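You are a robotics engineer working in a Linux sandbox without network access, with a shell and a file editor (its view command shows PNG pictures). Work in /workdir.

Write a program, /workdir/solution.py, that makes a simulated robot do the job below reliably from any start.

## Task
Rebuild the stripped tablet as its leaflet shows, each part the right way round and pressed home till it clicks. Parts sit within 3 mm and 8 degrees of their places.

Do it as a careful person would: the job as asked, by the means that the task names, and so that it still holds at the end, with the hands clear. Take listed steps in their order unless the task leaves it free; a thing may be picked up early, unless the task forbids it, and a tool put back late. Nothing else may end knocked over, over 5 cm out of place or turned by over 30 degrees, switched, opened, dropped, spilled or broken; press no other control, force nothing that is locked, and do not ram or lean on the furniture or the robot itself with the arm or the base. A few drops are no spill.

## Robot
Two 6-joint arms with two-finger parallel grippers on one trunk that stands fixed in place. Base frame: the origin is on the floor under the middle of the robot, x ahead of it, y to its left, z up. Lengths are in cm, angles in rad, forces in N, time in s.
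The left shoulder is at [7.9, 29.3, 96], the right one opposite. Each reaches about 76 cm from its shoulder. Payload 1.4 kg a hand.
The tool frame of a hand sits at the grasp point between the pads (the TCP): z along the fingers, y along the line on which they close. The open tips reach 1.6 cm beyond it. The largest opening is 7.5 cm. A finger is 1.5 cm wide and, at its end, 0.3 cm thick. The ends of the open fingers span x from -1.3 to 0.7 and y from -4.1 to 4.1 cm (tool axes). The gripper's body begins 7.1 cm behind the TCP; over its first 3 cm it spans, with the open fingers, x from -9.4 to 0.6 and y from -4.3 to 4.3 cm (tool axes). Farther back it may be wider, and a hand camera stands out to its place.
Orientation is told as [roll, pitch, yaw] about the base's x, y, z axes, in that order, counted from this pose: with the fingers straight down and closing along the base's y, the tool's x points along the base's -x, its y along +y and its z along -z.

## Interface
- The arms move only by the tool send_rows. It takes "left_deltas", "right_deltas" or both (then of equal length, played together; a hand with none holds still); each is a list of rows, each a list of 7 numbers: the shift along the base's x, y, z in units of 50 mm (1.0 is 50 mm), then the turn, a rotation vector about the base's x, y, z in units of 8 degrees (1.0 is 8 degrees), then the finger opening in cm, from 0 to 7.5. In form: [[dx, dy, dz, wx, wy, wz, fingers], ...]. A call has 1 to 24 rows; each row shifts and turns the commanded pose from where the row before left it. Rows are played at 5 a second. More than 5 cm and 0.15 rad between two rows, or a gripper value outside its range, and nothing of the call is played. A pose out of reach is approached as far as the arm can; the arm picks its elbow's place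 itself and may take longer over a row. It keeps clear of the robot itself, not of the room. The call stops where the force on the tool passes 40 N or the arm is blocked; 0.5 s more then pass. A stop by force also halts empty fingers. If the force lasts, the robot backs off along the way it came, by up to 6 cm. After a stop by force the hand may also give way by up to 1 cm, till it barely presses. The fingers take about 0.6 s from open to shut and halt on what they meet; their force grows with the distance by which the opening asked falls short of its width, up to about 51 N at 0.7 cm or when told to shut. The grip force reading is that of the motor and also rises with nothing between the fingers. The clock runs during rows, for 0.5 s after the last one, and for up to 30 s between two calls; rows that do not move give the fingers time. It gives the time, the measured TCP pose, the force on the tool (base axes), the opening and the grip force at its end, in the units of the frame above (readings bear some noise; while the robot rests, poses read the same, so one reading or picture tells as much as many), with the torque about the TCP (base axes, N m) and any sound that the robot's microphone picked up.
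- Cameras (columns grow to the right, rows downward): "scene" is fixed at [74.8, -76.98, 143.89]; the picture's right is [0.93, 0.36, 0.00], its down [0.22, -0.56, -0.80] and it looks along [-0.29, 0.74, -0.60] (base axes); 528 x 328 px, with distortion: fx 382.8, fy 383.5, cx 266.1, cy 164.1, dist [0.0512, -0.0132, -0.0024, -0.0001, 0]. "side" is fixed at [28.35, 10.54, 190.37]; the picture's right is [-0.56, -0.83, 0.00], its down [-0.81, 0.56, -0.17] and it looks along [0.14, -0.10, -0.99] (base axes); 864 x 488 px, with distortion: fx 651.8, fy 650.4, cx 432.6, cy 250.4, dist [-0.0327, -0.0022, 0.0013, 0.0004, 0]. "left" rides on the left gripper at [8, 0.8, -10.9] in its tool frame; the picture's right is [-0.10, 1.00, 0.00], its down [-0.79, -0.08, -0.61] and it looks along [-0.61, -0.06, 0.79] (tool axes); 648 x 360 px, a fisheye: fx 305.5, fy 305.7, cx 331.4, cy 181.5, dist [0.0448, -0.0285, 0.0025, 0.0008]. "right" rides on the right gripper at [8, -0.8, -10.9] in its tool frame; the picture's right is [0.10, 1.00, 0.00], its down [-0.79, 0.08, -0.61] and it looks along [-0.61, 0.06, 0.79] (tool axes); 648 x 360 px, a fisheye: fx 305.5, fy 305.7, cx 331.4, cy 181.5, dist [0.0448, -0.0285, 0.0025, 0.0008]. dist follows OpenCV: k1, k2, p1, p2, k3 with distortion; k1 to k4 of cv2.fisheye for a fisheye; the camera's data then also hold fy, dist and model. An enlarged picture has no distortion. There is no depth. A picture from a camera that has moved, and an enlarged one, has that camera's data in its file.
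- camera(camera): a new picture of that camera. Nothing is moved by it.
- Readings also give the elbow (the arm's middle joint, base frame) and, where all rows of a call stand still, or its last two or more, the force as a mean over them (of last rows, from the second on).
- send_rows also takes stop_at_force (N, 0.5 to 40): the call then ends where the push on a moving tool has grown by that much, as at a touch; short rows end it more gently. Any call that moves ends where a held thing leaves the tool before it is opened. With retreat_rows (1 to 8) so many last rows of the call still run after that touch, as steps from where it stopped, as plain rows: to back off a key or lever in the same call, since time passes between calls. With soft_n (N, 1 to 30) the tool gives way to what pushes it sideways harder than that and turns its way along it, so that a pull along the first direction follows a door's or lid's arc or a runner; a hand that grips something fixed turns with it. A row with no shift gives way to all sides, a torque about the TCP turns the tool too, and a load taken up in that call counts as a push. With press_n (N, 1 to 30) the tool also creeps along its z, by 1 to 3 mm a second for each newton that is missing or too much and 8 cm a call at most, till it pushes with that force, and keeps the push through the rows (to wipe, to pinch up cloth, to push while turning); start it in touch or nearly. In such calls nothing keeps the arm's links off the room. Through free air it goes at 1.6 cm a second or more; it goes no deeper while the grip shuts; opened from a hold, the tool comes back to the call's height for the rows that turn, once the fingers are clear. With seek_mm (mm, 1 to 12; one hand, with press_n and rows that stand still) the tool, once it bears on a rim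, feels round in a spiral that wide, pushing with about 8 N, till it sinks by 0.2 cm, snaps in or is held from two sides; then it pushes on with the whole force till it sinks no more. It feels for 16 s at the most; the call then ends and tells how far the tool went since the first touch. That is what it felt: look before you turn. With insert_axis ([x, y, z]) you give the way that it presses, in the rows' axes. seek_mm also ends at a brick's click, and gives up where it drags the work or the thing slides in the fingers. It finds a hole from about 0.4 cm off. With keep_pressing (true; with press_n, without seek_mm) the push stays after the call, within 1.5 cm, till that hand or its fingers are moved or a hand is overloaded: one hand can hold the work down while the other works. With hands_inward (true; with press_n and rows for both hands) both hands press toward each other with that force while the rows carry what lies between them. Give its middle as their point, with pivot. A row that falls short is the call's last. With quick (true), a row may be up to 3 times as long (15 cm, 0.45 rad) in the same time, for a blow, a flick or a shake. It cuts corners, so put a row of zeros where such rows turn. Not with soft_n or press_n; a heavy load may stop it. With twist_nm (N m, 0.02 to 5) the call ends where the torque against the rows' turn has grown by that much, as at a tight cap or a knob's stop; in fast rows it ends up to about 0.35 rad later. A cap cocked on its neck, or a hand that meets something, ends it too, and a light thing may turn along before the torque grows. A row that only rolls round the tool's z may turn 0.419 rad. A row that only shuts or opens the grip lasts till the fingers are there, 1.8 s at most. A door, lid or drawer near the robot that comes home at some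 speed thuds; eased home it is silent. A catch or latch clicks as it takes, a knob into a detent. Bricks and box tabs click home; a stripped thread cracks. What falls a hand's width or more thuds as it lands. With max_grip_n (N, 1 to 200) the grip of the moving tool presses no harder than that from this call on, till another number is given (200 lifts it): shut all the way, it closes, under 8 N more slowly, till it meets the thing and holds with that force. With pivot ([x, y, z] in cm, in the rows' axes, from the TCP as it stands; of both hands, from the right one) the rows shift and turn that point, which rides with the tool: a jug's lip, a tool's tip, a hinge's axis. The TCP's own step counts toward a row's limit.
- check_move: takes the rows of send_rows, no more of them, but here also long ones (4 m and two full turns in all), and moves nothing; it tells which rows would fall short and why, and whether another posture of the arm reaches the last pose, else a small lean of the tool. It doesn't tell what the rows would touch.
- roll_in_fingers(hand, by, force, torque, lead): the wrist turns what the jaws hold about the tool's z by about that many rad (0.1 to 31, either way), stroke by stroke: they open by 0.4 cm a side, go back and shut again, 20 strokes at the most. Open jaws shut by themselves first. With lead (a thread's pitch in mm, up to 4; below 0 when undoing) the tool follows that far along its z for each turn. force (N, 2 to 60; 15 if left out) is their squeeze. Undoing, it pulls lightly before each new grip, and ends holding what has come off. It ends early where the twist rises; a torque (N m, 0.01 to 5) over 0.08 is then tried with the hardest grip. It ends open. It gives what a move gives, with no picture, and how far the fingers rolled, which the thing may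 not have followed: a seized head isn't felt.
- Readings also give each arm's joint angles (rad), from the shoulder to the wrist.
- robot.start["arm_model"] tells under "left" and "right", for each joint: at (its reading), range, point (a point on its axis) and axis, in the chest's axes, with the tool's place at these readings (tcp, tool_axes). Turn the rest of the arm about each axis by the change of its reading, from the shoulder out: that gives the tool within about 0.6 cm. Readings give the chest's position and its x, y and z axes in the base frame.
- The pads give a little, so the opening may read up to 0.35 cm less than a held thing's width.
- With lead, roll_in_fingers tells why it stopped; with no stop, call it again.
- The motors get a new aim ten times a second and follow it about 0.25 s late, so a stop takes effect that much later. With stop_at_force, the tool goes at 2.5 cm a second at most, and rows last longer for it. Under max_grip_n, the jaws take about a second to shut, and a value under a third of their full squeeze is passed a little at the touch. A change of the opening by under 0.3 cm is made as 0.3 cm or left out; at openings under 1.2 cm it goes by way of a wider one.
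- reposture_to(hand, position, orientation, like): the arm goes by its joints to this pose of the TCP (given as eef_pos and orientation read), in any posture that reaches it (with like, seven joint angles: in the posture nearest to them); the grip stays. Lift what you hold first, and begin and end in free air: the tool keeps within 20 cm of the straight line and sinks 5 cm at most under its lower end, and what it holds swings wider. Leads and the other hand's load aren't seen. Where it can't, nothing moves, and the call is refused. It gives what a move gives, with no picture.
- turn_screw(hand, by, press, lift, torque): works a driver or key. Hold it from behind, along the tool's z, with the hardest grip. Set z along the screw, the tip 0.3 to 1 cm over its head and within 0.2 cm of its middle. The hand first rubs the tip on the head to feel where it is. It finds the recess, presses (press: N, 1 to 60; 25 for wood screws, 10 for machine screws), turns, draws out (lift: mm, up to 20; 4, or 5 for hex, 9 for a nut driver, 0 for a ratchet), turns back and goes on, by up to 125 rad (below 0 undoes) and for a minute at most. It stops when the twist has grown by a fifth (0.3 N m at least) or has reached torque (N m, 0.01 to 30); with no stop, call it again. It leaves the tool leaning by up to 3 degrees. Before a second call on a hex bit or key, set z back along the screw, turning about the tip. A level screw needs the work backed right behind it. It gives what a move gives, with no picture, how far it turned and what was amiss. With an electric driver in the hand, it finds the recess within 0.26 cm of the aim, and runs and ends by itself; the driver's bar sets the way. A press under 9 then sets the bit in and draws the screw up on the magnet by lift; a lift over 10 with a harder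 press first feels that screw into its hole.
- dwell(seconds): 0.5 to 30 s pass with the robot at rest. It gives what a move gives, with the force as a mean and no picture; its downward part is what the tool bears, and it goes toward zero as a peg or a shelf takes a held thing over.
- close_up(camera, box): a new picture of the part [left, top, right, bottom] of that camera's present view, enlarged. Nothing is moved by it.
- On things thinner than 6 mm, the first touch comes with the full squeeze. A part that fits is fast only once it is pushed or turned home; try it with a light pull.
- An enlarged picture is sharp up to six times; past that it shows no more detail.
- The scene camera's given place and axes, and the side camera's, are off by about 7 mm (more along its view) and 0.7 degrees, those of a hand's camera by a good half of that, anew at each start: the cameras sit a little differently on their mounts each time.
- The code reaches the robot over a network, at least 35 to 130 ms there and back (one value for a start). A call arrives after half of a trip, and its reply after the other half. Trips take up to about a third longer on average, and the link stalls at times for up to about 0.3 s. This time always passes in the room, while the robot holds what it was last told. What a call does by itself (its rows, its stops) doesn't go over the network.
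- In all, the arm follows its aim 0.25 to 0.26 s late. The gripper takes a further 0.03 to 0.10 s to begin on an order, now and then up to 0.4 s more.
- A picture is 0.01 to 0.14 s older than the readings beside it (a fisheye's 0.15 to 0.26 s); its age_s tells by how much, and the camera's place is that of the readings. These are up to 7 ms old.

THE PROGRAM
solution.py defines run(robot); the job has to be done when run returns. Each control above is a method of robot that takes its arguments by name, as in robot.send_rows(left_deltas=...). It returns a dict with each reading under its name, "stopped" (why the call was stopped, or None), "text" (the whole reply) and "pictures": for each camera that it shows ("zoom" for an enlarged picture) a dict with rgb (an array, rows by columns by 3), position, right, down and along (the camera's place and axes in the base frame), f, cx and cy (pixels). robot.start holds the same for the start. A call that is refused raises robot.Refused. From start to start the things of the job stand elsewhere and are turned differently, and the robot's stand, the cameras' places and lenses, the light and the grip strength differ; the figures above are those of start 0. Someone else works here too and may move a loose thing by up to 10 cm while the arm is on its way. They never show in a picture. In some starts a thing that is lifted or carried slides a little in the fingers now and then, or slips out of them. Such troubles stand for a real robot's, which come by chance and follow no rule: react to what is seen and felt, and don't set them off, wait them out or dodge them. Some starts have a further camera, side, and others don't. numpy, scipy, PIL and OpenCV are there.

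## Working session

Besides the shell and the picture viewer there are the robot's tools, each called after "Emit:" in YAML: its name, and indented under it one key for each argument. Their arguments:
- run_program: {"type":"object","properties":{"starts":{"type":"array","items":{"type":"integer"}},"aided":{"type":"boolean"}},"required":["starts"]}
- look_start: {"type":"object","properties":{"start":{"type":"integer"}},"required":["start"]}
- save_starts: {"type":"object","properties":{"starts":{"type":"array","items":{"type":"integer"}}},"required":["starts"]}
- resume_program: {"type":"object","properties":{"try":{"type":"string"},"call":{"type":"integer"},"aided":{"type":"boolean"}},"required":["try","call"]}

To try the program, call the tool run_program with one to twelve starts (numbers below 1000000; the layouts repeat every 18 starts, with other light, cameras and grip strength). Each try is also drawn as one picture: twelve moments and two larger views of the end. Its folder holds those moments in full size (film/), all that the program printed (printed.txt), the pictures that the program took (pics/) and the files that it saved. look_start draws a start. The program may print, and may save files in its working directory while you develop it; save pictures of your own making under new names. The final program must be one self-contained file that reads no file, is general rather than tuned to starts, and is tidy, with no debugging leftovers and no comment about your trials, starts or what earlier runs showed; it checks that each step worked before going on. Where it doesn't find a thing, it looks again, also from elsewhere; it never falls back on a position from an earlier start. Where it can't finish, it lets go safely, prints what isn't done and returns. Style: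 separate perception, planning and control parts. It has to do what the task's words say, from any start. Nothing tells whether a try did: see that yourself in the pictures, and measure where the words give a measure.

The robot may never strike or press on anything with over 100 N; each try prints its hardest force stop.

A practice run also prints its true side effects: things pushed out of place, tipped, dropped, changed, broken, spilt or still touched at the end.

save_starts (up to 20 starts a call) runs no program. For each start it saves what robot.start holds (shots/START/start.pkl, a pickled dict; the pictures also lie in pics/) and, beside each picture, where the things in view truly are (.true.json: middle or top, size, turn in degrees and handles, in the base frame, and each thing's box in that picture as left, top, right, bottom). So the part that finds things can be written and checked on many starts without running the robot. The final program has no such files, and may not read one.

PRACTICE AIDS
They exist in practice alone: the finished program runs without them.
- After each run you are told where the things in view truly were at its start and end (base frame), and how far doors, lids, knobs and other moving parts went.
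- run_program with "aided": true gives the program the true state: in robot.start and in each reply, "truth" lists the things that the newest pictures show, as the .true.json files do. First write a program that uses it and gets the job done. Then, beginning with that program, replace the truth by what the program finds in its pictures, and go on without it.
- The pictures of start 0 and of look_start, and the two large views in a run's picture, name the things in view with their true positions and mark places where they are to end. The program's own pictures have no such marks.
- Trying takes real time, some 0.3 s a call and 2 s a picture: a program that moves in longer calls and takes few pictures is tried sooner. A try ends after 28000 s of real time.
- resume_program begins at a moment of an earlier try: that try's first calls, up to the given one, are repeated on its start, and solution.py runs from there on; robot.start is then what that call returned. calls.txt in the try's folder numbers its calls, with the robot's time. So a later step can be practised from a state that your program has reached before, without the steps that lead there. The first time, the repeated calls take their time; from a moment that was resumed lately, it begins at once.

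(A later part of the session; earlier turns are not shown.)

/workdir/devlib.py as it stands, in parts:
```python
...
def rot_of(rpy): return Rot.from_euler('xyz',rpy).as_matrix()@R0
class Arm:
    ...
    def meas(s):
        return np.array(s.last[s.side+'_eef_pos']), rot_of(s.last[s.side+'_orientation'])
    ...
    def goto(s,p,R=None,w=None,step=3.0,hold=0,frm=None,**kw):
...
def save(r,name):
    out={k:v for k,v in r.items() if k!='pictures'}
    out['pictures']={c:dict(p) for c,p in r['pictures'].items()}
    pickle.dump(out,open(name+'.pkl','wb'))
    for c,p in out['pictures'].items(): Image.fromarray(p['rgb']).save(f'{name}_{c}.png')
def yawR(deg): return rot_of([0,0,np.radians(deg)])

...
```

View /workdir/v/a.png

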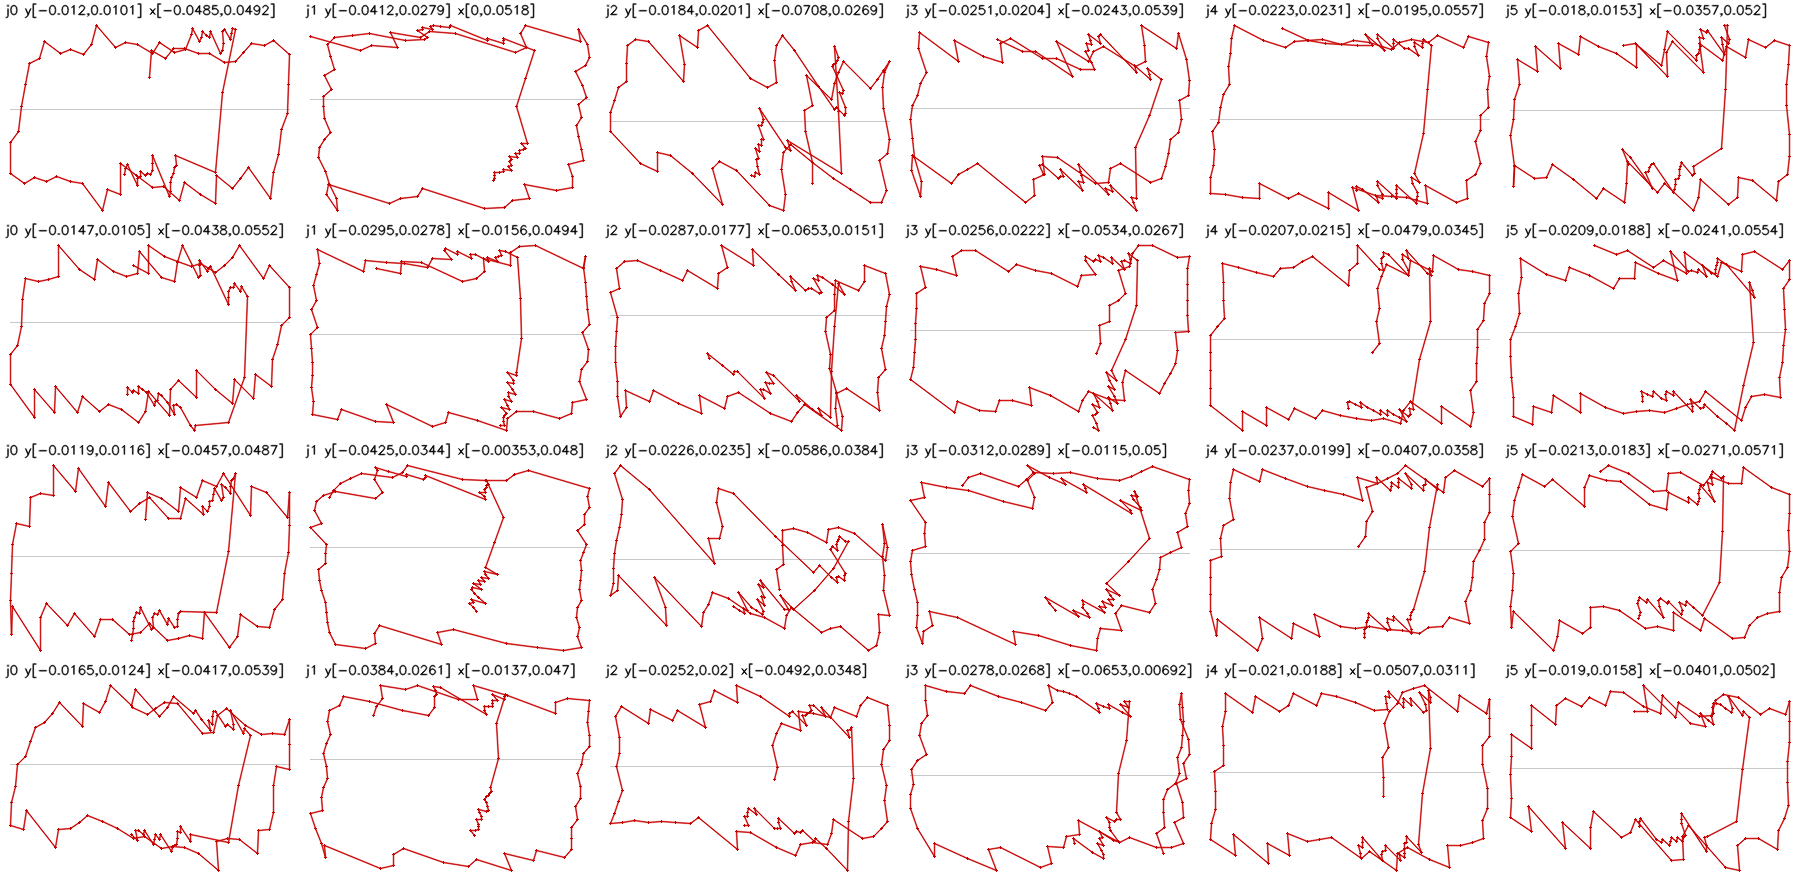

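```bash
cd /workdir; python3 -c "
import pickle
for n,c in (('c1','right'),('z1','zoom'),('c2','right'),('z2','zoom'),('z3','zoom')):
    r=pickle.load(open(f'runs/004_start10/{n}.pkl','rb')); p=r['pictures'][c]
    print(n,r['text'],{k:(v if k!='rgb' else v.shape) for k,v in p.items()})
"
```

```text
c1 taken {'position': array([31.72,  1.81, 96.89]), 'right': array([-0.1066,  0.9942,  0.0172]), 'down': array([0.7905, 0.0743, 0.608 ]), 'along': array([ 0.6031,  0.0784, -0.7938]), 'f': 305.5, 'cx': 331.4, 'cy': 181.5, 'fy': 305.7, 'dist': array([ 0.0448, -0.0285,  0.0025,  0.0008]), 'model': 'fisheye', 'age_s': 0.199, 'rgb': (360, 648, 3)}
z1 1.63 times; it has an f, cx and cy of its own {'position': array([31.74,  1.83, 96.91]), 'right': array([-0.1059,  0.9942,  0.0181]), 'down': array([0.7898, 0.0731, 0.609 ]), 'along': array([ 0.6041,  0.0788, -0.793 ]), 'f': 496.9, 'cx': 327.3, 'cy': 509.1, 'age_s': 0.221, 'rgb': (648, 648, 3)}
c2 taken {'position': array([31.76,  2.46, 92.02]), 'right': array([-0.0953,  0.9953,  0.0193]), 'down': array([0.7866, 0.0634, 0.6142]), 'along': array([ 0.61  ,  0.0737, -0.7889]), 'f': 305.5, 'cx': 331.4, 'cy': 181.5, 'fy': 305.7, 'dist': array([ 0.0448, -0.0285,  0.0025,  0.0008]), 'model': 'fisheye', 'age_s': 0.221, 'rgb': (360, 648, 3)}
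z2 3.03 times; it has an f, cx and cy of its own {'position': array([31.76,  2.46, 92.02]), 'right': array([-0.0953,  0.9953,  0.0193]), 'down': array([0.7866, 0.0634, 0.6142]), 'along': array([ 0.61  ,  0.0737, -0.789 ]), 'f': 926.2, 'cx': 328.8, 'cy': 459.4, 'age_s': 0.196, 'rgb': (648, 648, 3)}
z3 3.03 times; it has an f, cx and cy of its own {'position': array([31.78,  2.45, 91.97]), 'right': array([-0.095 ,  0.9953,  0.0202]), 'down': array([0.7864, 0.0626, 0.6146]), 'along': array([ 0.6104,  0.0743, -0.7886]), 'f': 926.2, 'cx': 328.8, 'cy': 459.4, 'age_s': 0.221, 'rgb': (648, 648, 3)}
```

```bash
cd /workdir; cat >> devlib.py <<'EOF'

import cv2
def project(p,X):
    X=np.atleast_2d(X)-p['position']; c=np.c_[X@p['right'],X@p['down'],X@p['along']]
    K=np.array([[p['f'],0,p['cx']],[0,p.get('fy',p['f']),p['cy']],[0,0,1.]])
    m=p.get('model')
    if m=='fisheye': return cv2.fisheye.projectPoints(c[None],np.zeros(3),np.zeros(3),K,np.array(p['dist'],float))[0][0]
    return cv2.projectPoints(c,np.zeros(3),np.zeros(3),K,np.array(p['dist'],float) if m else None)[0][:,0]
def zoom_at(robot,cam,pic,X,half,name):
    u=project(pic,np.array(X,float))[0]; H,W=pic['rgb'].shape[:2]
    hx,hy=half
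    box=[max(0,u[0]-hx),max(0,u[1]-hy),min(W,u[0]+hx),min(H,u[1]+hy)]
    try:
        r=robot.close_up(camera=cam,box=[int(b) for b in box]); save(r,name)
    except robot.Refused as e: print(name,'refused',e)
EOF
cat > solution.py <<'EOF'
import sys; sys.path.insert(0,'/workdir')
from devlib import *
def run(robot):
    st=robot.start; P=st['pictures']
    A=Arm(robot,'right'); B=Arm(robot,'left')
    A.goto([22,-58,100],yawR(0)); B.goto([22,62,100],yawR(0),hold=2)
    side=robot.camera(camera='side'); save(side,'side'); S=side['pictures']['side']
    for n,X in dict(shL=[37,13,75],shR=[37,2,75],shC=[37,7,75],trR1=[31,-21,75.5],trR2=[32,-31,75.5],trR3=[46,-27,75.5],trL=[26,40,75.5],cov=[48,40,75],cov2=[48,30,75],bat=[54.2,4.8,74.8]).items():
        zoom_at(robot,'side',S,X,(70,40),'s_'+n)
    for n,X in dict(tr=[32,-28,75.5],tr3=[46,-27,75.5],sh=[37,7,75],cov=[48,35,75]).items():
        zoom_at(robot,'scene',P['scene'],X,(44,27),'c_'+n)
    def view(arm,p,yaw,name,boxes,pitch=0):
        arm.goto(p,rot_of([0,np.radians(pitch),np.radians(yaw)]),hold=3)
        r=robot.camera(camera=arm.side); save(r,name)
        for i,b in enumerate(boxes): save(robot.close_up(camera=arm.side,box=b),f'{name}_{i}')
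    B3=[[200,10,460,200],[270,60,390,160]]
    view(A,[30,-32,84],8,'h_a',B3); view(A,[29,-20,82],8,'h_b',B3); view(A,[37,-20,82],8,'h_c',B3); view(A,[37,-31,82],8,'h_d',B3); view(A,[48,-31,83],8,'h_e',B3)
    view(A,[30,-25,80],8,'h_f',B3,pitch=-35)
    for k,(x,y) in enumerate([(34,0),(41,0),(41,7),(34,7)]): view(A,[x,y,80],0,f'h_sh{k}',B3)
    view(A,[38,4,87],0,'h_shhi',B3); view(A,[38,4,86],50,'h_shy',B3)
    view(A,[33,4,79],0,'h_shp',B3,pitch=-35)
    A.goto([30,-20,95],yawR(0))
    for k,(x,y) in enumerate([(34,14),(41,14)]): view(B,[x,y,80],0,f'h_shl{k}',B3)
    view(B,[38,10,86],-50,'h_shy2',B3)
    view(B,[30,20,90],0,'h_x',[])
    view(B,[29,44,82],0,'h_g',B3); view(B,[29,36,82],0,'h_h',B3); view(B,[25,40,80],0,'h_i',B3,pitch=-35)
    view(B,[35,36,90],0,'h_x',[]);view(B,[48,36,88],0,'h_cov',B3)
    # finger shape
    A.goto([45,0,92],yawR(0),w=2.0)
    view(B,[35,14,100],-60,'f_a',[])
    r=robot.camera(camera='left')['pictures']['left']; zoom_at(robot,'left',r,A.meas()[0],(50,50),'f_a0')
    zoom_at(robot,'scene',P['scene'],A.meas()[0],(30,20),'f_s')
    print('done')
EOF
```

```text
(no output)
```

Emit:
run_program:
  starts: [10]

```text
start 10: the program ran to its end; ended at 86 s after 108 calls; force stops 0; side effects: none; picture: runs/006_start10/film.png
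truly, at the start (base frame, cm): tablet main board middle [34.0, -19.3, 75.6], turned -82.0 degrees; tablet socket board middle [35.4, -29.0, 75.7], turned -82.0 degrees; large shield can middle [27.1, -16.8, 75.5], turned -82.0 degrees; small shield can middle [27.8, -22.0, 75.5], turned -82.0 degrees; copper heat sink middle [28.8, -28.6, 75.5], turned -82.0 degrees; tablet ribbon middle [46.3, -32.1, 75.6], turned -82.0 degrees; rear camera middle [23.2, 46.9, 75.8], turned -89.0 degrees; selfie camera middle [23.3, 42.7, 75.7], turned -89.0 degrees; modem middle [29.8, -35.4, 75.6], turned -82.0 degrees; headphone socket middle [23.3, 38.3, 75.7], turned -89.0 degrees; vibration motor middle [36.3, -34.8, 75.6], turned -82.0 degrees; antenna middle [23.4, 33.1, 75.7], turned -89.0 degrees; antenna middle [29.1, 34.8, 75.7], turned -89.0 degrees; tablet speaker middle [29.0, 45.2, 75.8], turned -89.0 degrees; tablet speaker middle [29.1, 40.2, 75.8], turned -89.0 degrees; tablet battery middle [54.2, 4.8, 74.5], turned -64.0 degrees
truly, at the end (base frame, cm): tablet main board middle [34.0, -19.3, 75.6], turned -82.0 degrees; tablet socket board middle [35.4, -29.0, 75.7], turned -82.0 degrees; large shield can middle [27.1, -16.8, 75.5], turned -82.0 degrees; small shield can middle [27.8, -22.0, 75.5], turned -82.0 degrees; copper heat sink middle [28.8, -28.6, 75.5], turned -82.0 degrees; tablet ribbon middle [46.3, -32.1, 75.6], turned -82.0 degrees; rear camera middle [23.2, 46.9, 75.8], turned -89.0 degrees; selfie camera middle [23.3, 42.7, 75.7], turned -89.0 degrees; modem middle [29.8, -35.4, 75.6], turned -82.0 degrees; headphone socket middle [23.3, 38.3, 75.7], turned -89.0 degrees; vibration motor middle [36.3, -34.8, 75.6], turned -82.0 degrees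; antenna middle [23.4, 33.1, 75.7], turned -89.0 degrees; antenna middle [29.1, 34.8, 75.7], turned -89.0 degrees; tablet speaker middle [29.0, 45.2, 75.8], turned -89.0 degrees; tablet speaker middle [29.1, 40.2, 75.8], turned -89.0 degrees; tablet battery middle [54.2, 4.8, 74.5], turned -64.0 degrees
done
```

```bash
cd /workdir; cat > mont.py <<'EOF'
import sys
from PIL import Image, ImageDraw
def mont(files,cols,out,w=None,label=True):
    ims=[Image.open(f).convert('RGB') if isinstance(f,str) else Image.fromarray(f) for f in files]
    if w: ims=[i.resize((w,int(i.height*w/i.width)),Image.LANCZOS) for i in ims]
    W=max(i.width for i in ims); H=max(i.height for i in ims); rows=(len(ims)+cols-1)//cols
    M=Image.new('RGB',(W*cols,H*rows))
    for k,i in enumerate(ims):
        if label and isinstance(files[k],str): ImageDraw.Draw(i).text((3,3),files[k].split('/')[-1],fill=(255,0,255))
        M.paste(i,((k%cols)*W,(k//cols)*H))
    M.save(out)
if __name__=='__main__':
    mont(sys.argv[4:],int(sys.argv[1]),sys.argv[3],int(sys.argv[2]) or None)
EOF
cd runs/006_start10; python3 ../../mont.py 3 0 ../../v/a.png h_shp_1_zoom.png h_sh1_1_zoom.png h_f_0_zoom.png h_i_0_zoom.png f_a0_zoom.png f_s_zoom.png
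```

```text
(no output)
```

View /workdir/v/a.png

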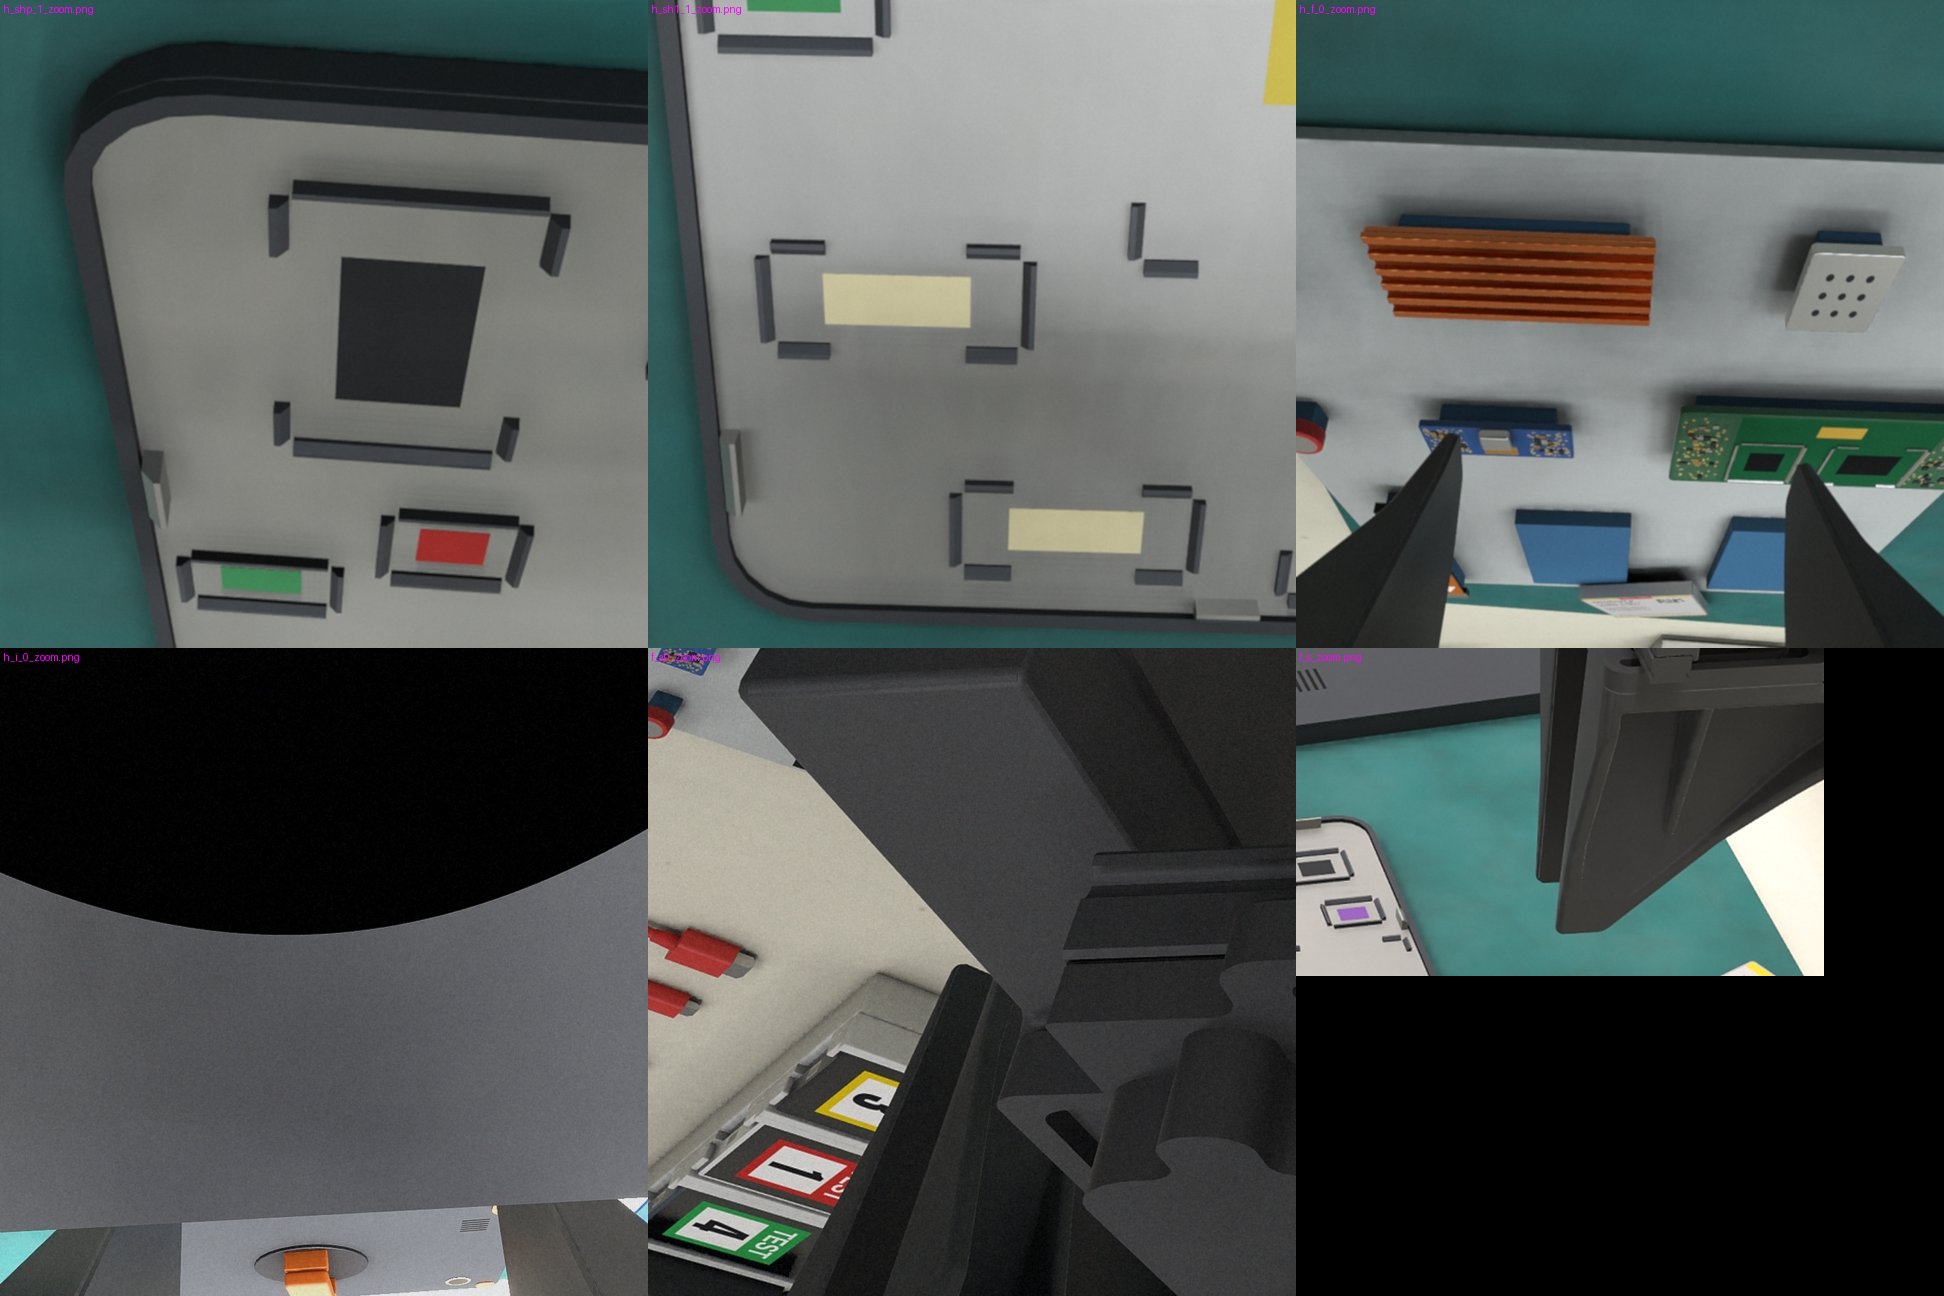

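```bash
cd /workdir; cat > geo.py <<'EOF'
from devlib import *
def load(f,c=None):
    r=pickle.load(open(f,'rb'))['pictures']; return r[c] if c else list(r.values())[0]
def rect(p,c,yaw,z,half,ppc):
    """top view in the object's frame (x right, y up)"""
    nx,ny=int(2*half[0]*ppc),int(2*half[1]*ppc)
    u=(np.arange(nx)+.5)/ppc-half[0]; v=half[1]-(np.arange(ny)+.5)/ppc
    U,V=np.meshgrid(u,v); a=np.radians(yaw)
    X=np.c_[(c[0]+U*np.cos(a)-V*np.sin(a)).ravel(),(c[1]+U*np.sin(a)+V*np.cos(a)).ravel(),np.full(U.size,z)]
    m=project(p,X).reshape(ny,nx,2).astype(np.float32)
    return cv2.remap(p['rgb'],m[...,0],m[...,1],cv2.INTER_CUBIC)
def grid(im,half,ppc,step=1):
    im=im.copy()
    for x in np.arange(-int(half[0]),half[0],step):
        u=int(round((x+half[0])*ppc-.5)); im[::6,u]=(255,0,255); cv2.putText(im,f'{x:g}',(u+2,10),0,.35,(255,0,255),1)
    for y in np.arange(-int(half[1]),half[1],step):
        v=min(im.shape[0]-1,int(round((half[1]-y)*ppc-.5))); im[v,::6]=(255,0,255); cv2.putText(im,f'{y:g}',(2,v-2),0,.35,(255,0,255),1)
    return im
def back(p,uv,z):
    uv=np.atleast_2d(np.array(uv,float))
    K=np.array([[p['f'],0,p['cx']],[0,p.get('fy',p['f']),p['cy']],[0,0,1.]]); m=p.get('model')
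    if m=='fisheye': n=cv2.fisheye.undistortPoints(uv[None],K,np.array(p['dist'],float))[0]
    else: n=cv2.undistortPoints(uv[None],K,np.array(p['dist'],float) if m else None)[:,0]
    d=n[:,:1]*p['right']+n[:,1:]*p['down']+p['along']
    return p['position']+d*((z-p['position'][2])/d[:,2])[:,None]
EOF
python3 - <<'EOF'
from geo import *
p=load('runs/002_start10/../006_start10/s_shC.pkl')
print(p['f'],p['rgb'].shape)
import json
d=json.load(open('runs/002_start10/pics/006_zoom.json')); 
P={k:np.array(v) if isinstance(v,list) else v for k,v in d.items()}
X=back(P,[[178,447],[715,372],[660,32],[138,103]],74.7); print(X, X.mean(0)); e=X[1]-X[0]; print(np.degrees(np.arctan2(e[1],e[0])),np.linalg.norm(e),np.linalg.norm(X[2]-X[1]))
c=X.mean(0); yaw=np.degrees(np.arctan2(e[1],e[0]))
im=rect(p,c,yaw,74.55,(12.5,8.5),64)
Image.fromarray(grid(im,(12.5,8.5),64)).save('v/a.png')
EOF
```

```text
3215.8 (486, 864, 3)
[[30.91157711 19.5576138  74.7       ]
 [30.63157868 -3.82863096 74.7       ]
 [46.25826505 -3.8534361  74.7       ]
 [46.52640306 19.55093231 74.7       ]] [38.58195597  7.85661976 74.7       ]
-90.68595714790357 23.387920875796194 15.626706059337057
```

View /workdir/v/a.png

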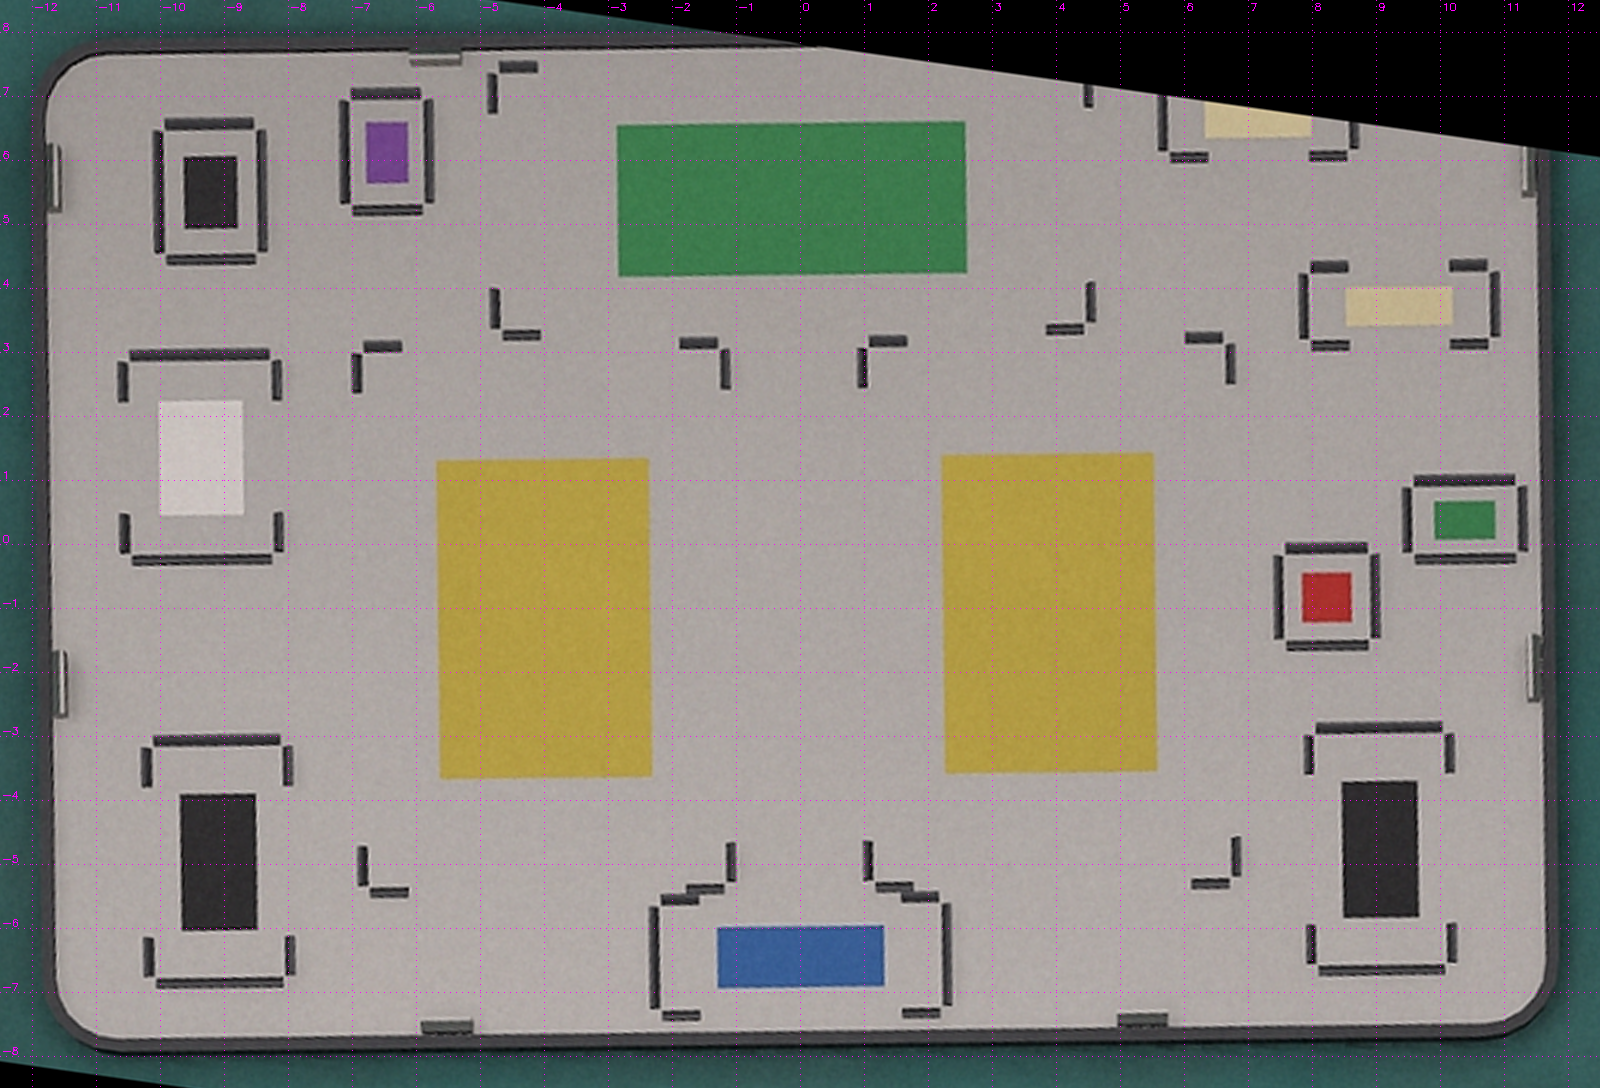

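```bash
cd /workdir/runs/006_start10; python3 ../../mont.py 3 0 ../../v/a.png h_a_0_zoom.png h_b_0_zoom.png h_c_0_zoom.png h_d_0_zoom.png h_e_0_zoom.png h_g_0_zoom.png h_h_0_zoom.png h_cov_0_zoom.png c_tr3_zoom.png
```

```text
(no output)
```

View /workdir/v/a.png

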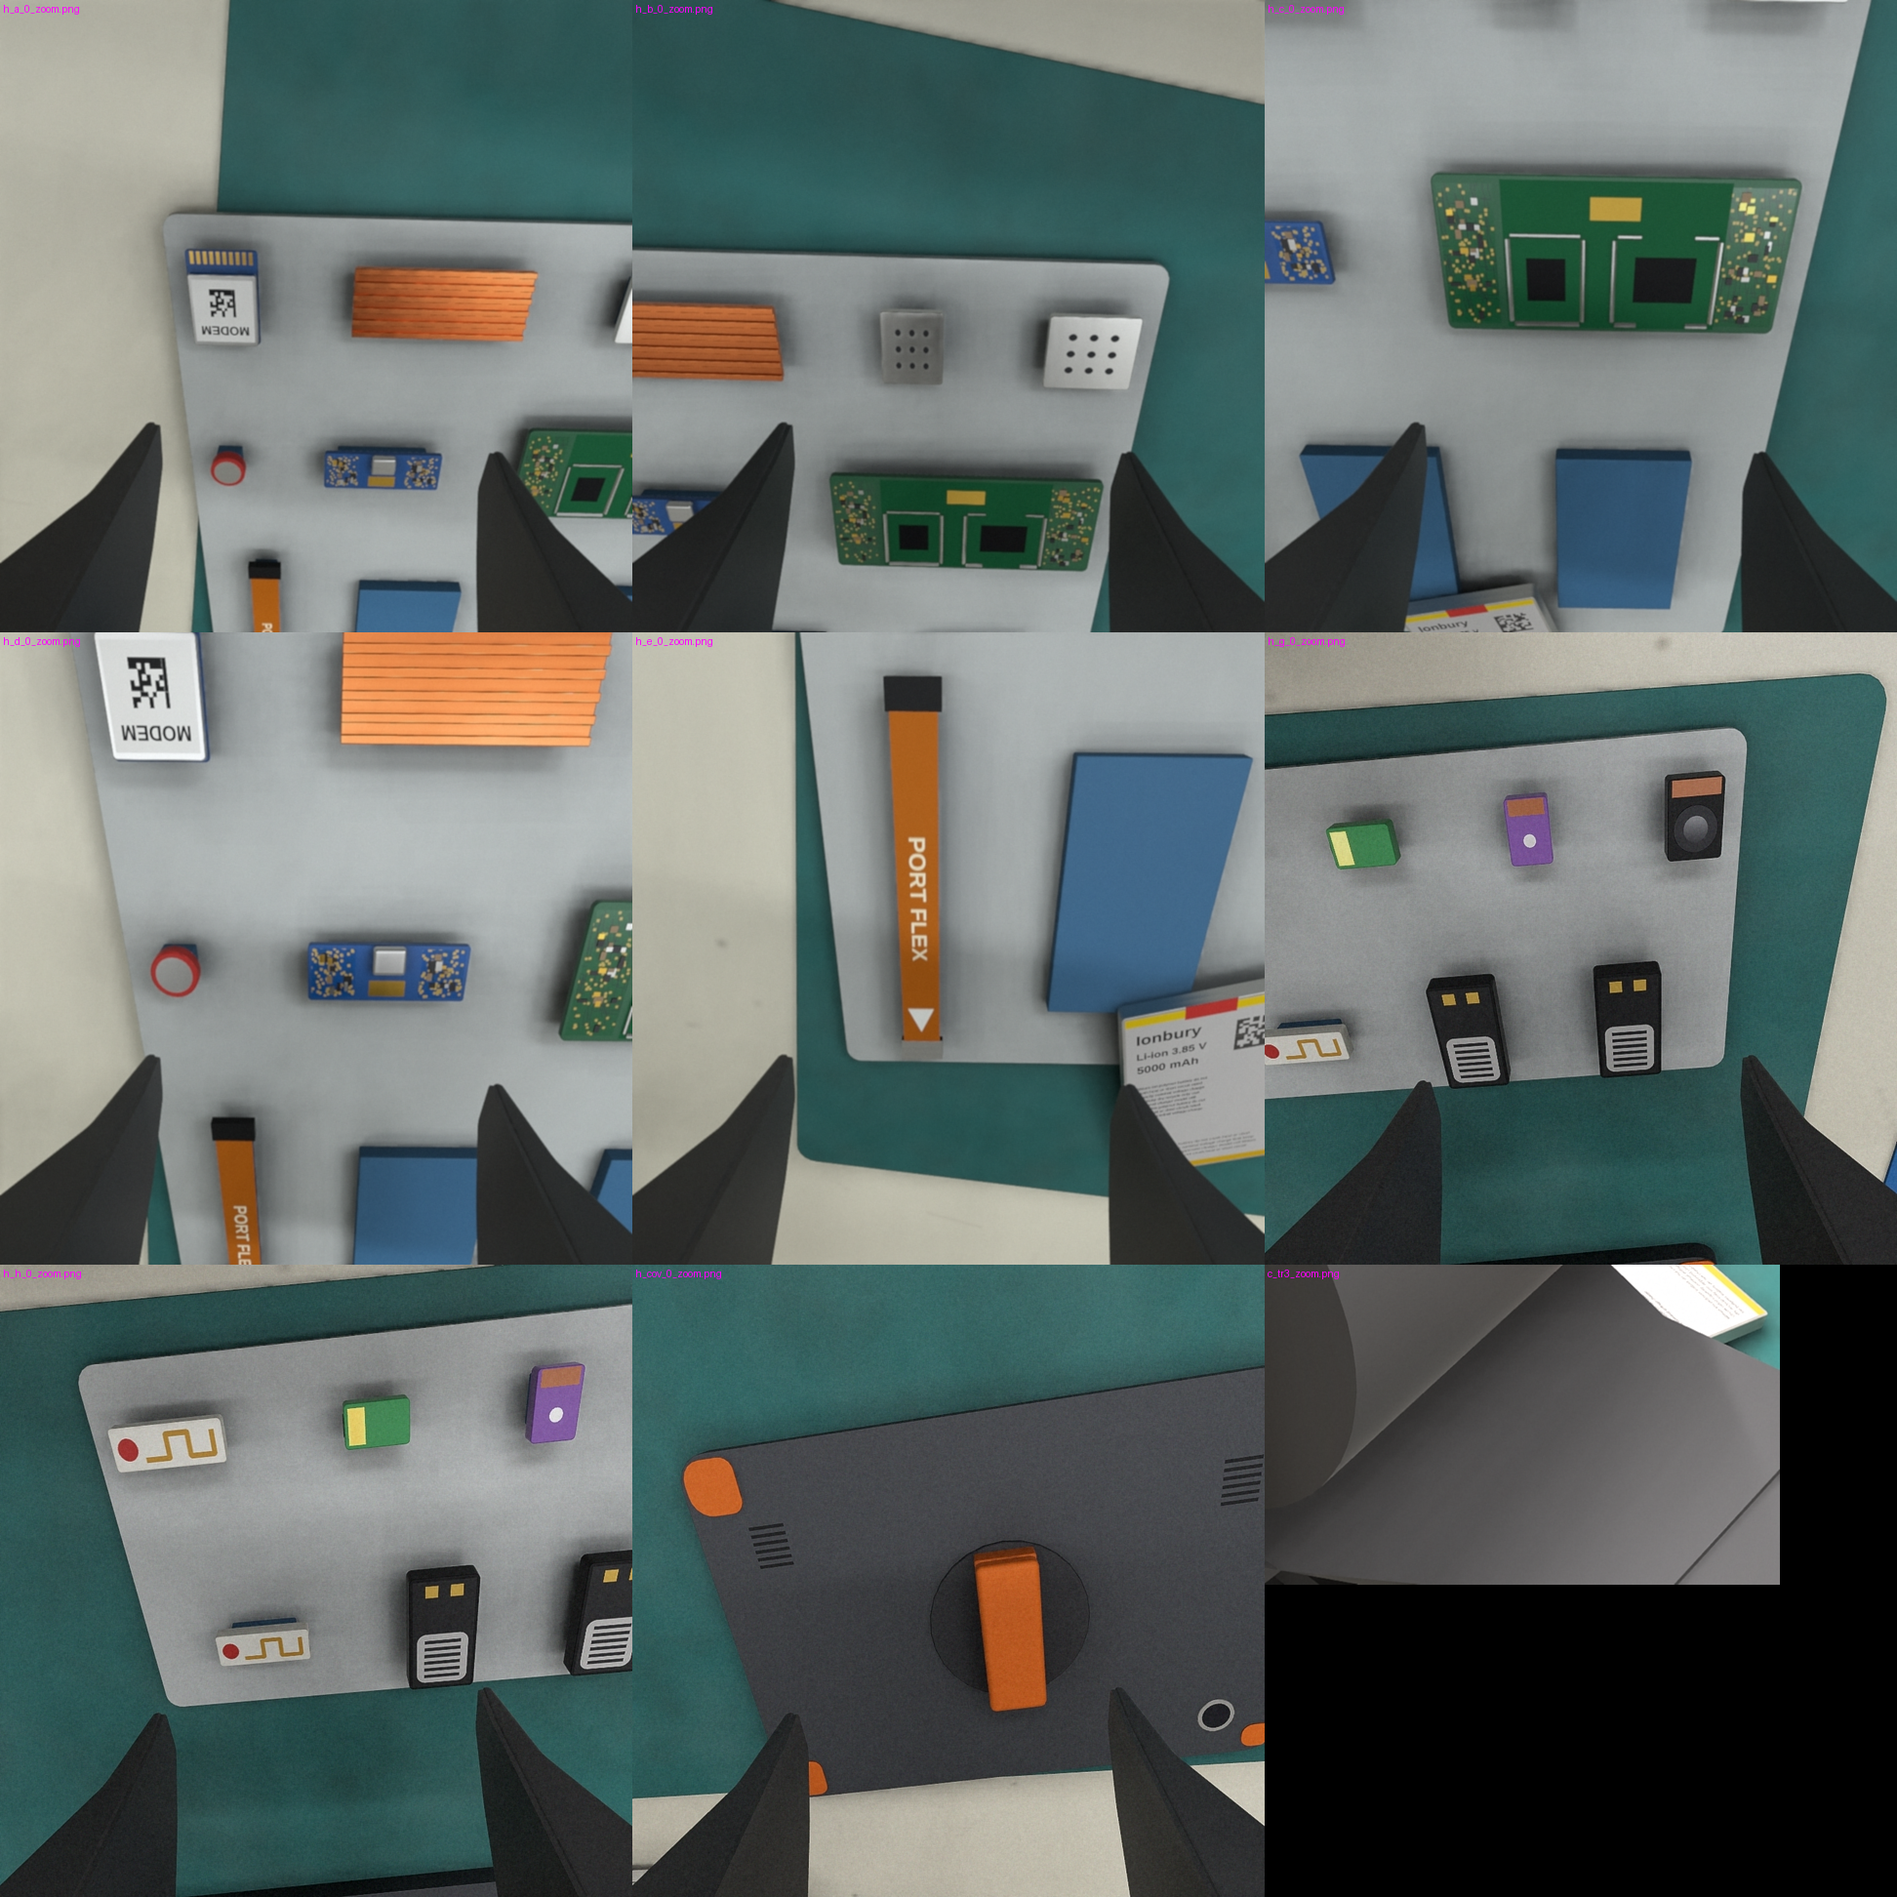

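```bash
cd /workdir; cat > cal1.py <<'EOF'
from geo import *
from scipy.optimize import least_squares
from mont import mont
D='runs/006_start10/'
T={t['name']+str(i):t for i,t in enumerate(json.load(open('shots/10/pics/000_side.true.json'))['things'])}
if __name__=='__main__':
    ims=[]
    for k,t in T.items():
        best=None
        for f in ('trR1','trR2','trR3','trL','bat'):
            p=load(D+f's_{f}.pkl'); u=project(p,np.array(t['centre']))[0]; m=min(u[0],864-u[0],u[1],486-u[1])
            if best is None or m>best[0]: best=(m,p,f)
        im=rect(best[1],t['centre'],t['yaw'],t['foot_top_z'][1],(6,6),25); print(k,best[2],int(best[0])); ims.append(im)
    mont(ims,6,'v/a.png')
EOF
python3 cal1.py
```

```text
tablet main board0 trR1 171
tablet socket board1 trR2 159
large shield can2 trR1 109
small shield can3 trR1 152
copper heat sink4 trR1 199
tablet ribbon5 trR3 220
rear camera6 trL 127
selfie camera7 trL 149
modem8 trR2 199
headphone socket9 trL 169
vibration motor10 trR2 111
antenna11 trL 195
antenna12 trL 131
tablet speaker13 trL 180
tablet speaker14 trL 155
tablet battery15 bat 233
```

View /workdir/v/a.png

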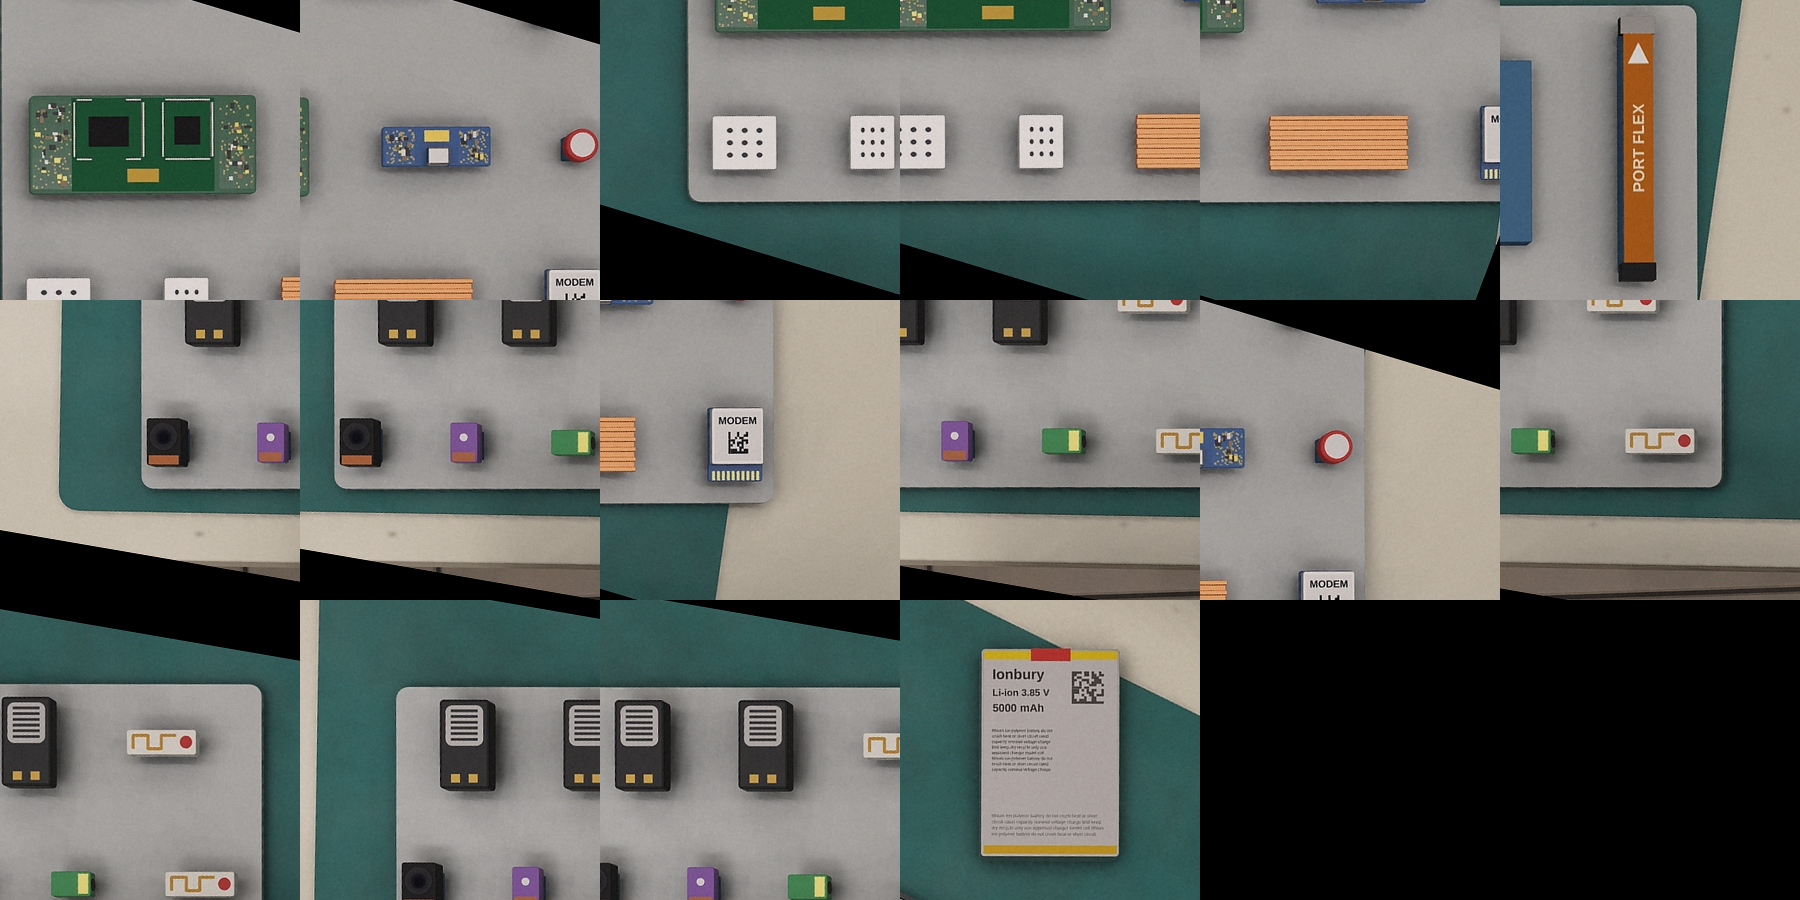

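```bash
cd /workdir; cat > cal2.py <<'EOF'
from cal1 import *
off=[(142.5,144),(136,147),(144.5,142),(141.5,141),(139,142),(138.5,149),(165,142),(164.5,141),(137,143),(162,140),(136.5,146),(159.5,140),(161,142),(165,145),(163.5,144),(150.5,152)]
fs='trR1 trR2 trR1 trR1 trR1 trR3 trL trL trR2 trL trR2 trL trL trL trL bat'.split()
P={f:load(D+f's_{f}.pkl') for f in set(fs)|{'shC','shL','shR','cov','cov2'}}
obs=[]
for (k,t),o,f in zip(T.items(),off,fs):
    a=np.radians(t['yaw']); u,v=(o[0]-150)/25,(150-o[1])/25
    X=np.array([t['centre'][0]+u*np.cos(a)-v*np.sin(a),t['centre'][1]+u*np.sin(a)+v*np.cos(a),t['foot_top_z'][1]])
    obs.append((f,project(P[f],X)[0],np.r_[t['centre'][:2],t['foot_top_z'][1]]))
def corr(p,x):
    p=dict(p); R=Rot.from_rotvec(x[3:]).as_matrix(); p['position']=p['position']+x[:3]
    for k in('right','down','along'): p[k]=R@p[k]
    return p
res=lambda x:np.r_[np.concatenate([project(corr(P[f],x),X)[0]-u for f,u,X in obs]),x[:3]/1,x[3:]/.012]
x=least_squares(res,np.zeros(6)).x
PC={f:corr(p,x) for f,p in P.items()}
if __name__=='__main__':
    print(x,np.std(res(x)))
    def g(i,half,ppc):
        t=list(T.values())[i]; im=rect(PC[fs[i]],t['centre'],t['yaw'],t['foot_top_z'][1],half,ppc)
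        for xx in np.arange(-6,6,.5):
            u=int(round((xx+half[0])*ppc-.5))
            if 0<=u<im.shape[1]: im[::(4 if xx%1==0 else 10),u]=(255,0,255)
            v=int(round((half[1]-xx)*ppc-.5))
            if 0<=v<im.shape[0]: im[v,::(4 if xx%1==0 else 10)]=(255,0,255)
        return im
    M=np.zeros((1200,1900,3),np.uint8)
    def put(im,x,y): M[y:y+im.shape[0],x:x+im.shape[1]]=im
    put(g(0,(5,2.5),100),0,0); put(g(15,(3,4.5),100),1000,0); put(g(5,(1,6),100),1700,0)
    put(g(1,(2.5,1),100),0,500); put(g(4,(3,1.5),100),0,700); put(g(8,(1.5,2),100),700,500)
    put(g(2,(1.5,1.5),100),600,900);put(g(3,(1.5,1.5),100),900,900); put(g(11,(1.5,1),100),0,1000); put(g(9,(1,1),100),300,1000); put(g(10,(1,1),100),500,500)
    put(g(6,(1,1.5),100),1200,900); put(g(7,(1,1.5),100),1400,900)
    Image.fromarray(M).save('v/a.png')
    c=[38.3,7.9]
    im=rect(PC['cov'],[46.5,38.5],-88,75.4,(14,10),50); Image.fromarray(np.hstack([grid(im,(14,10),50),np.vstack([g(13,(1.5,2),100),np.zeros((600,300,3),np.uint8)])])).save('v/b.png')
EOF
python3 cal2.py
```

```text
[-3.36763994e-01  1.07572135e-01  1.62307765e+00 -1.22027504e-03
  1.74886883e-03  6.65441834e-04] 1.047412277800359
```

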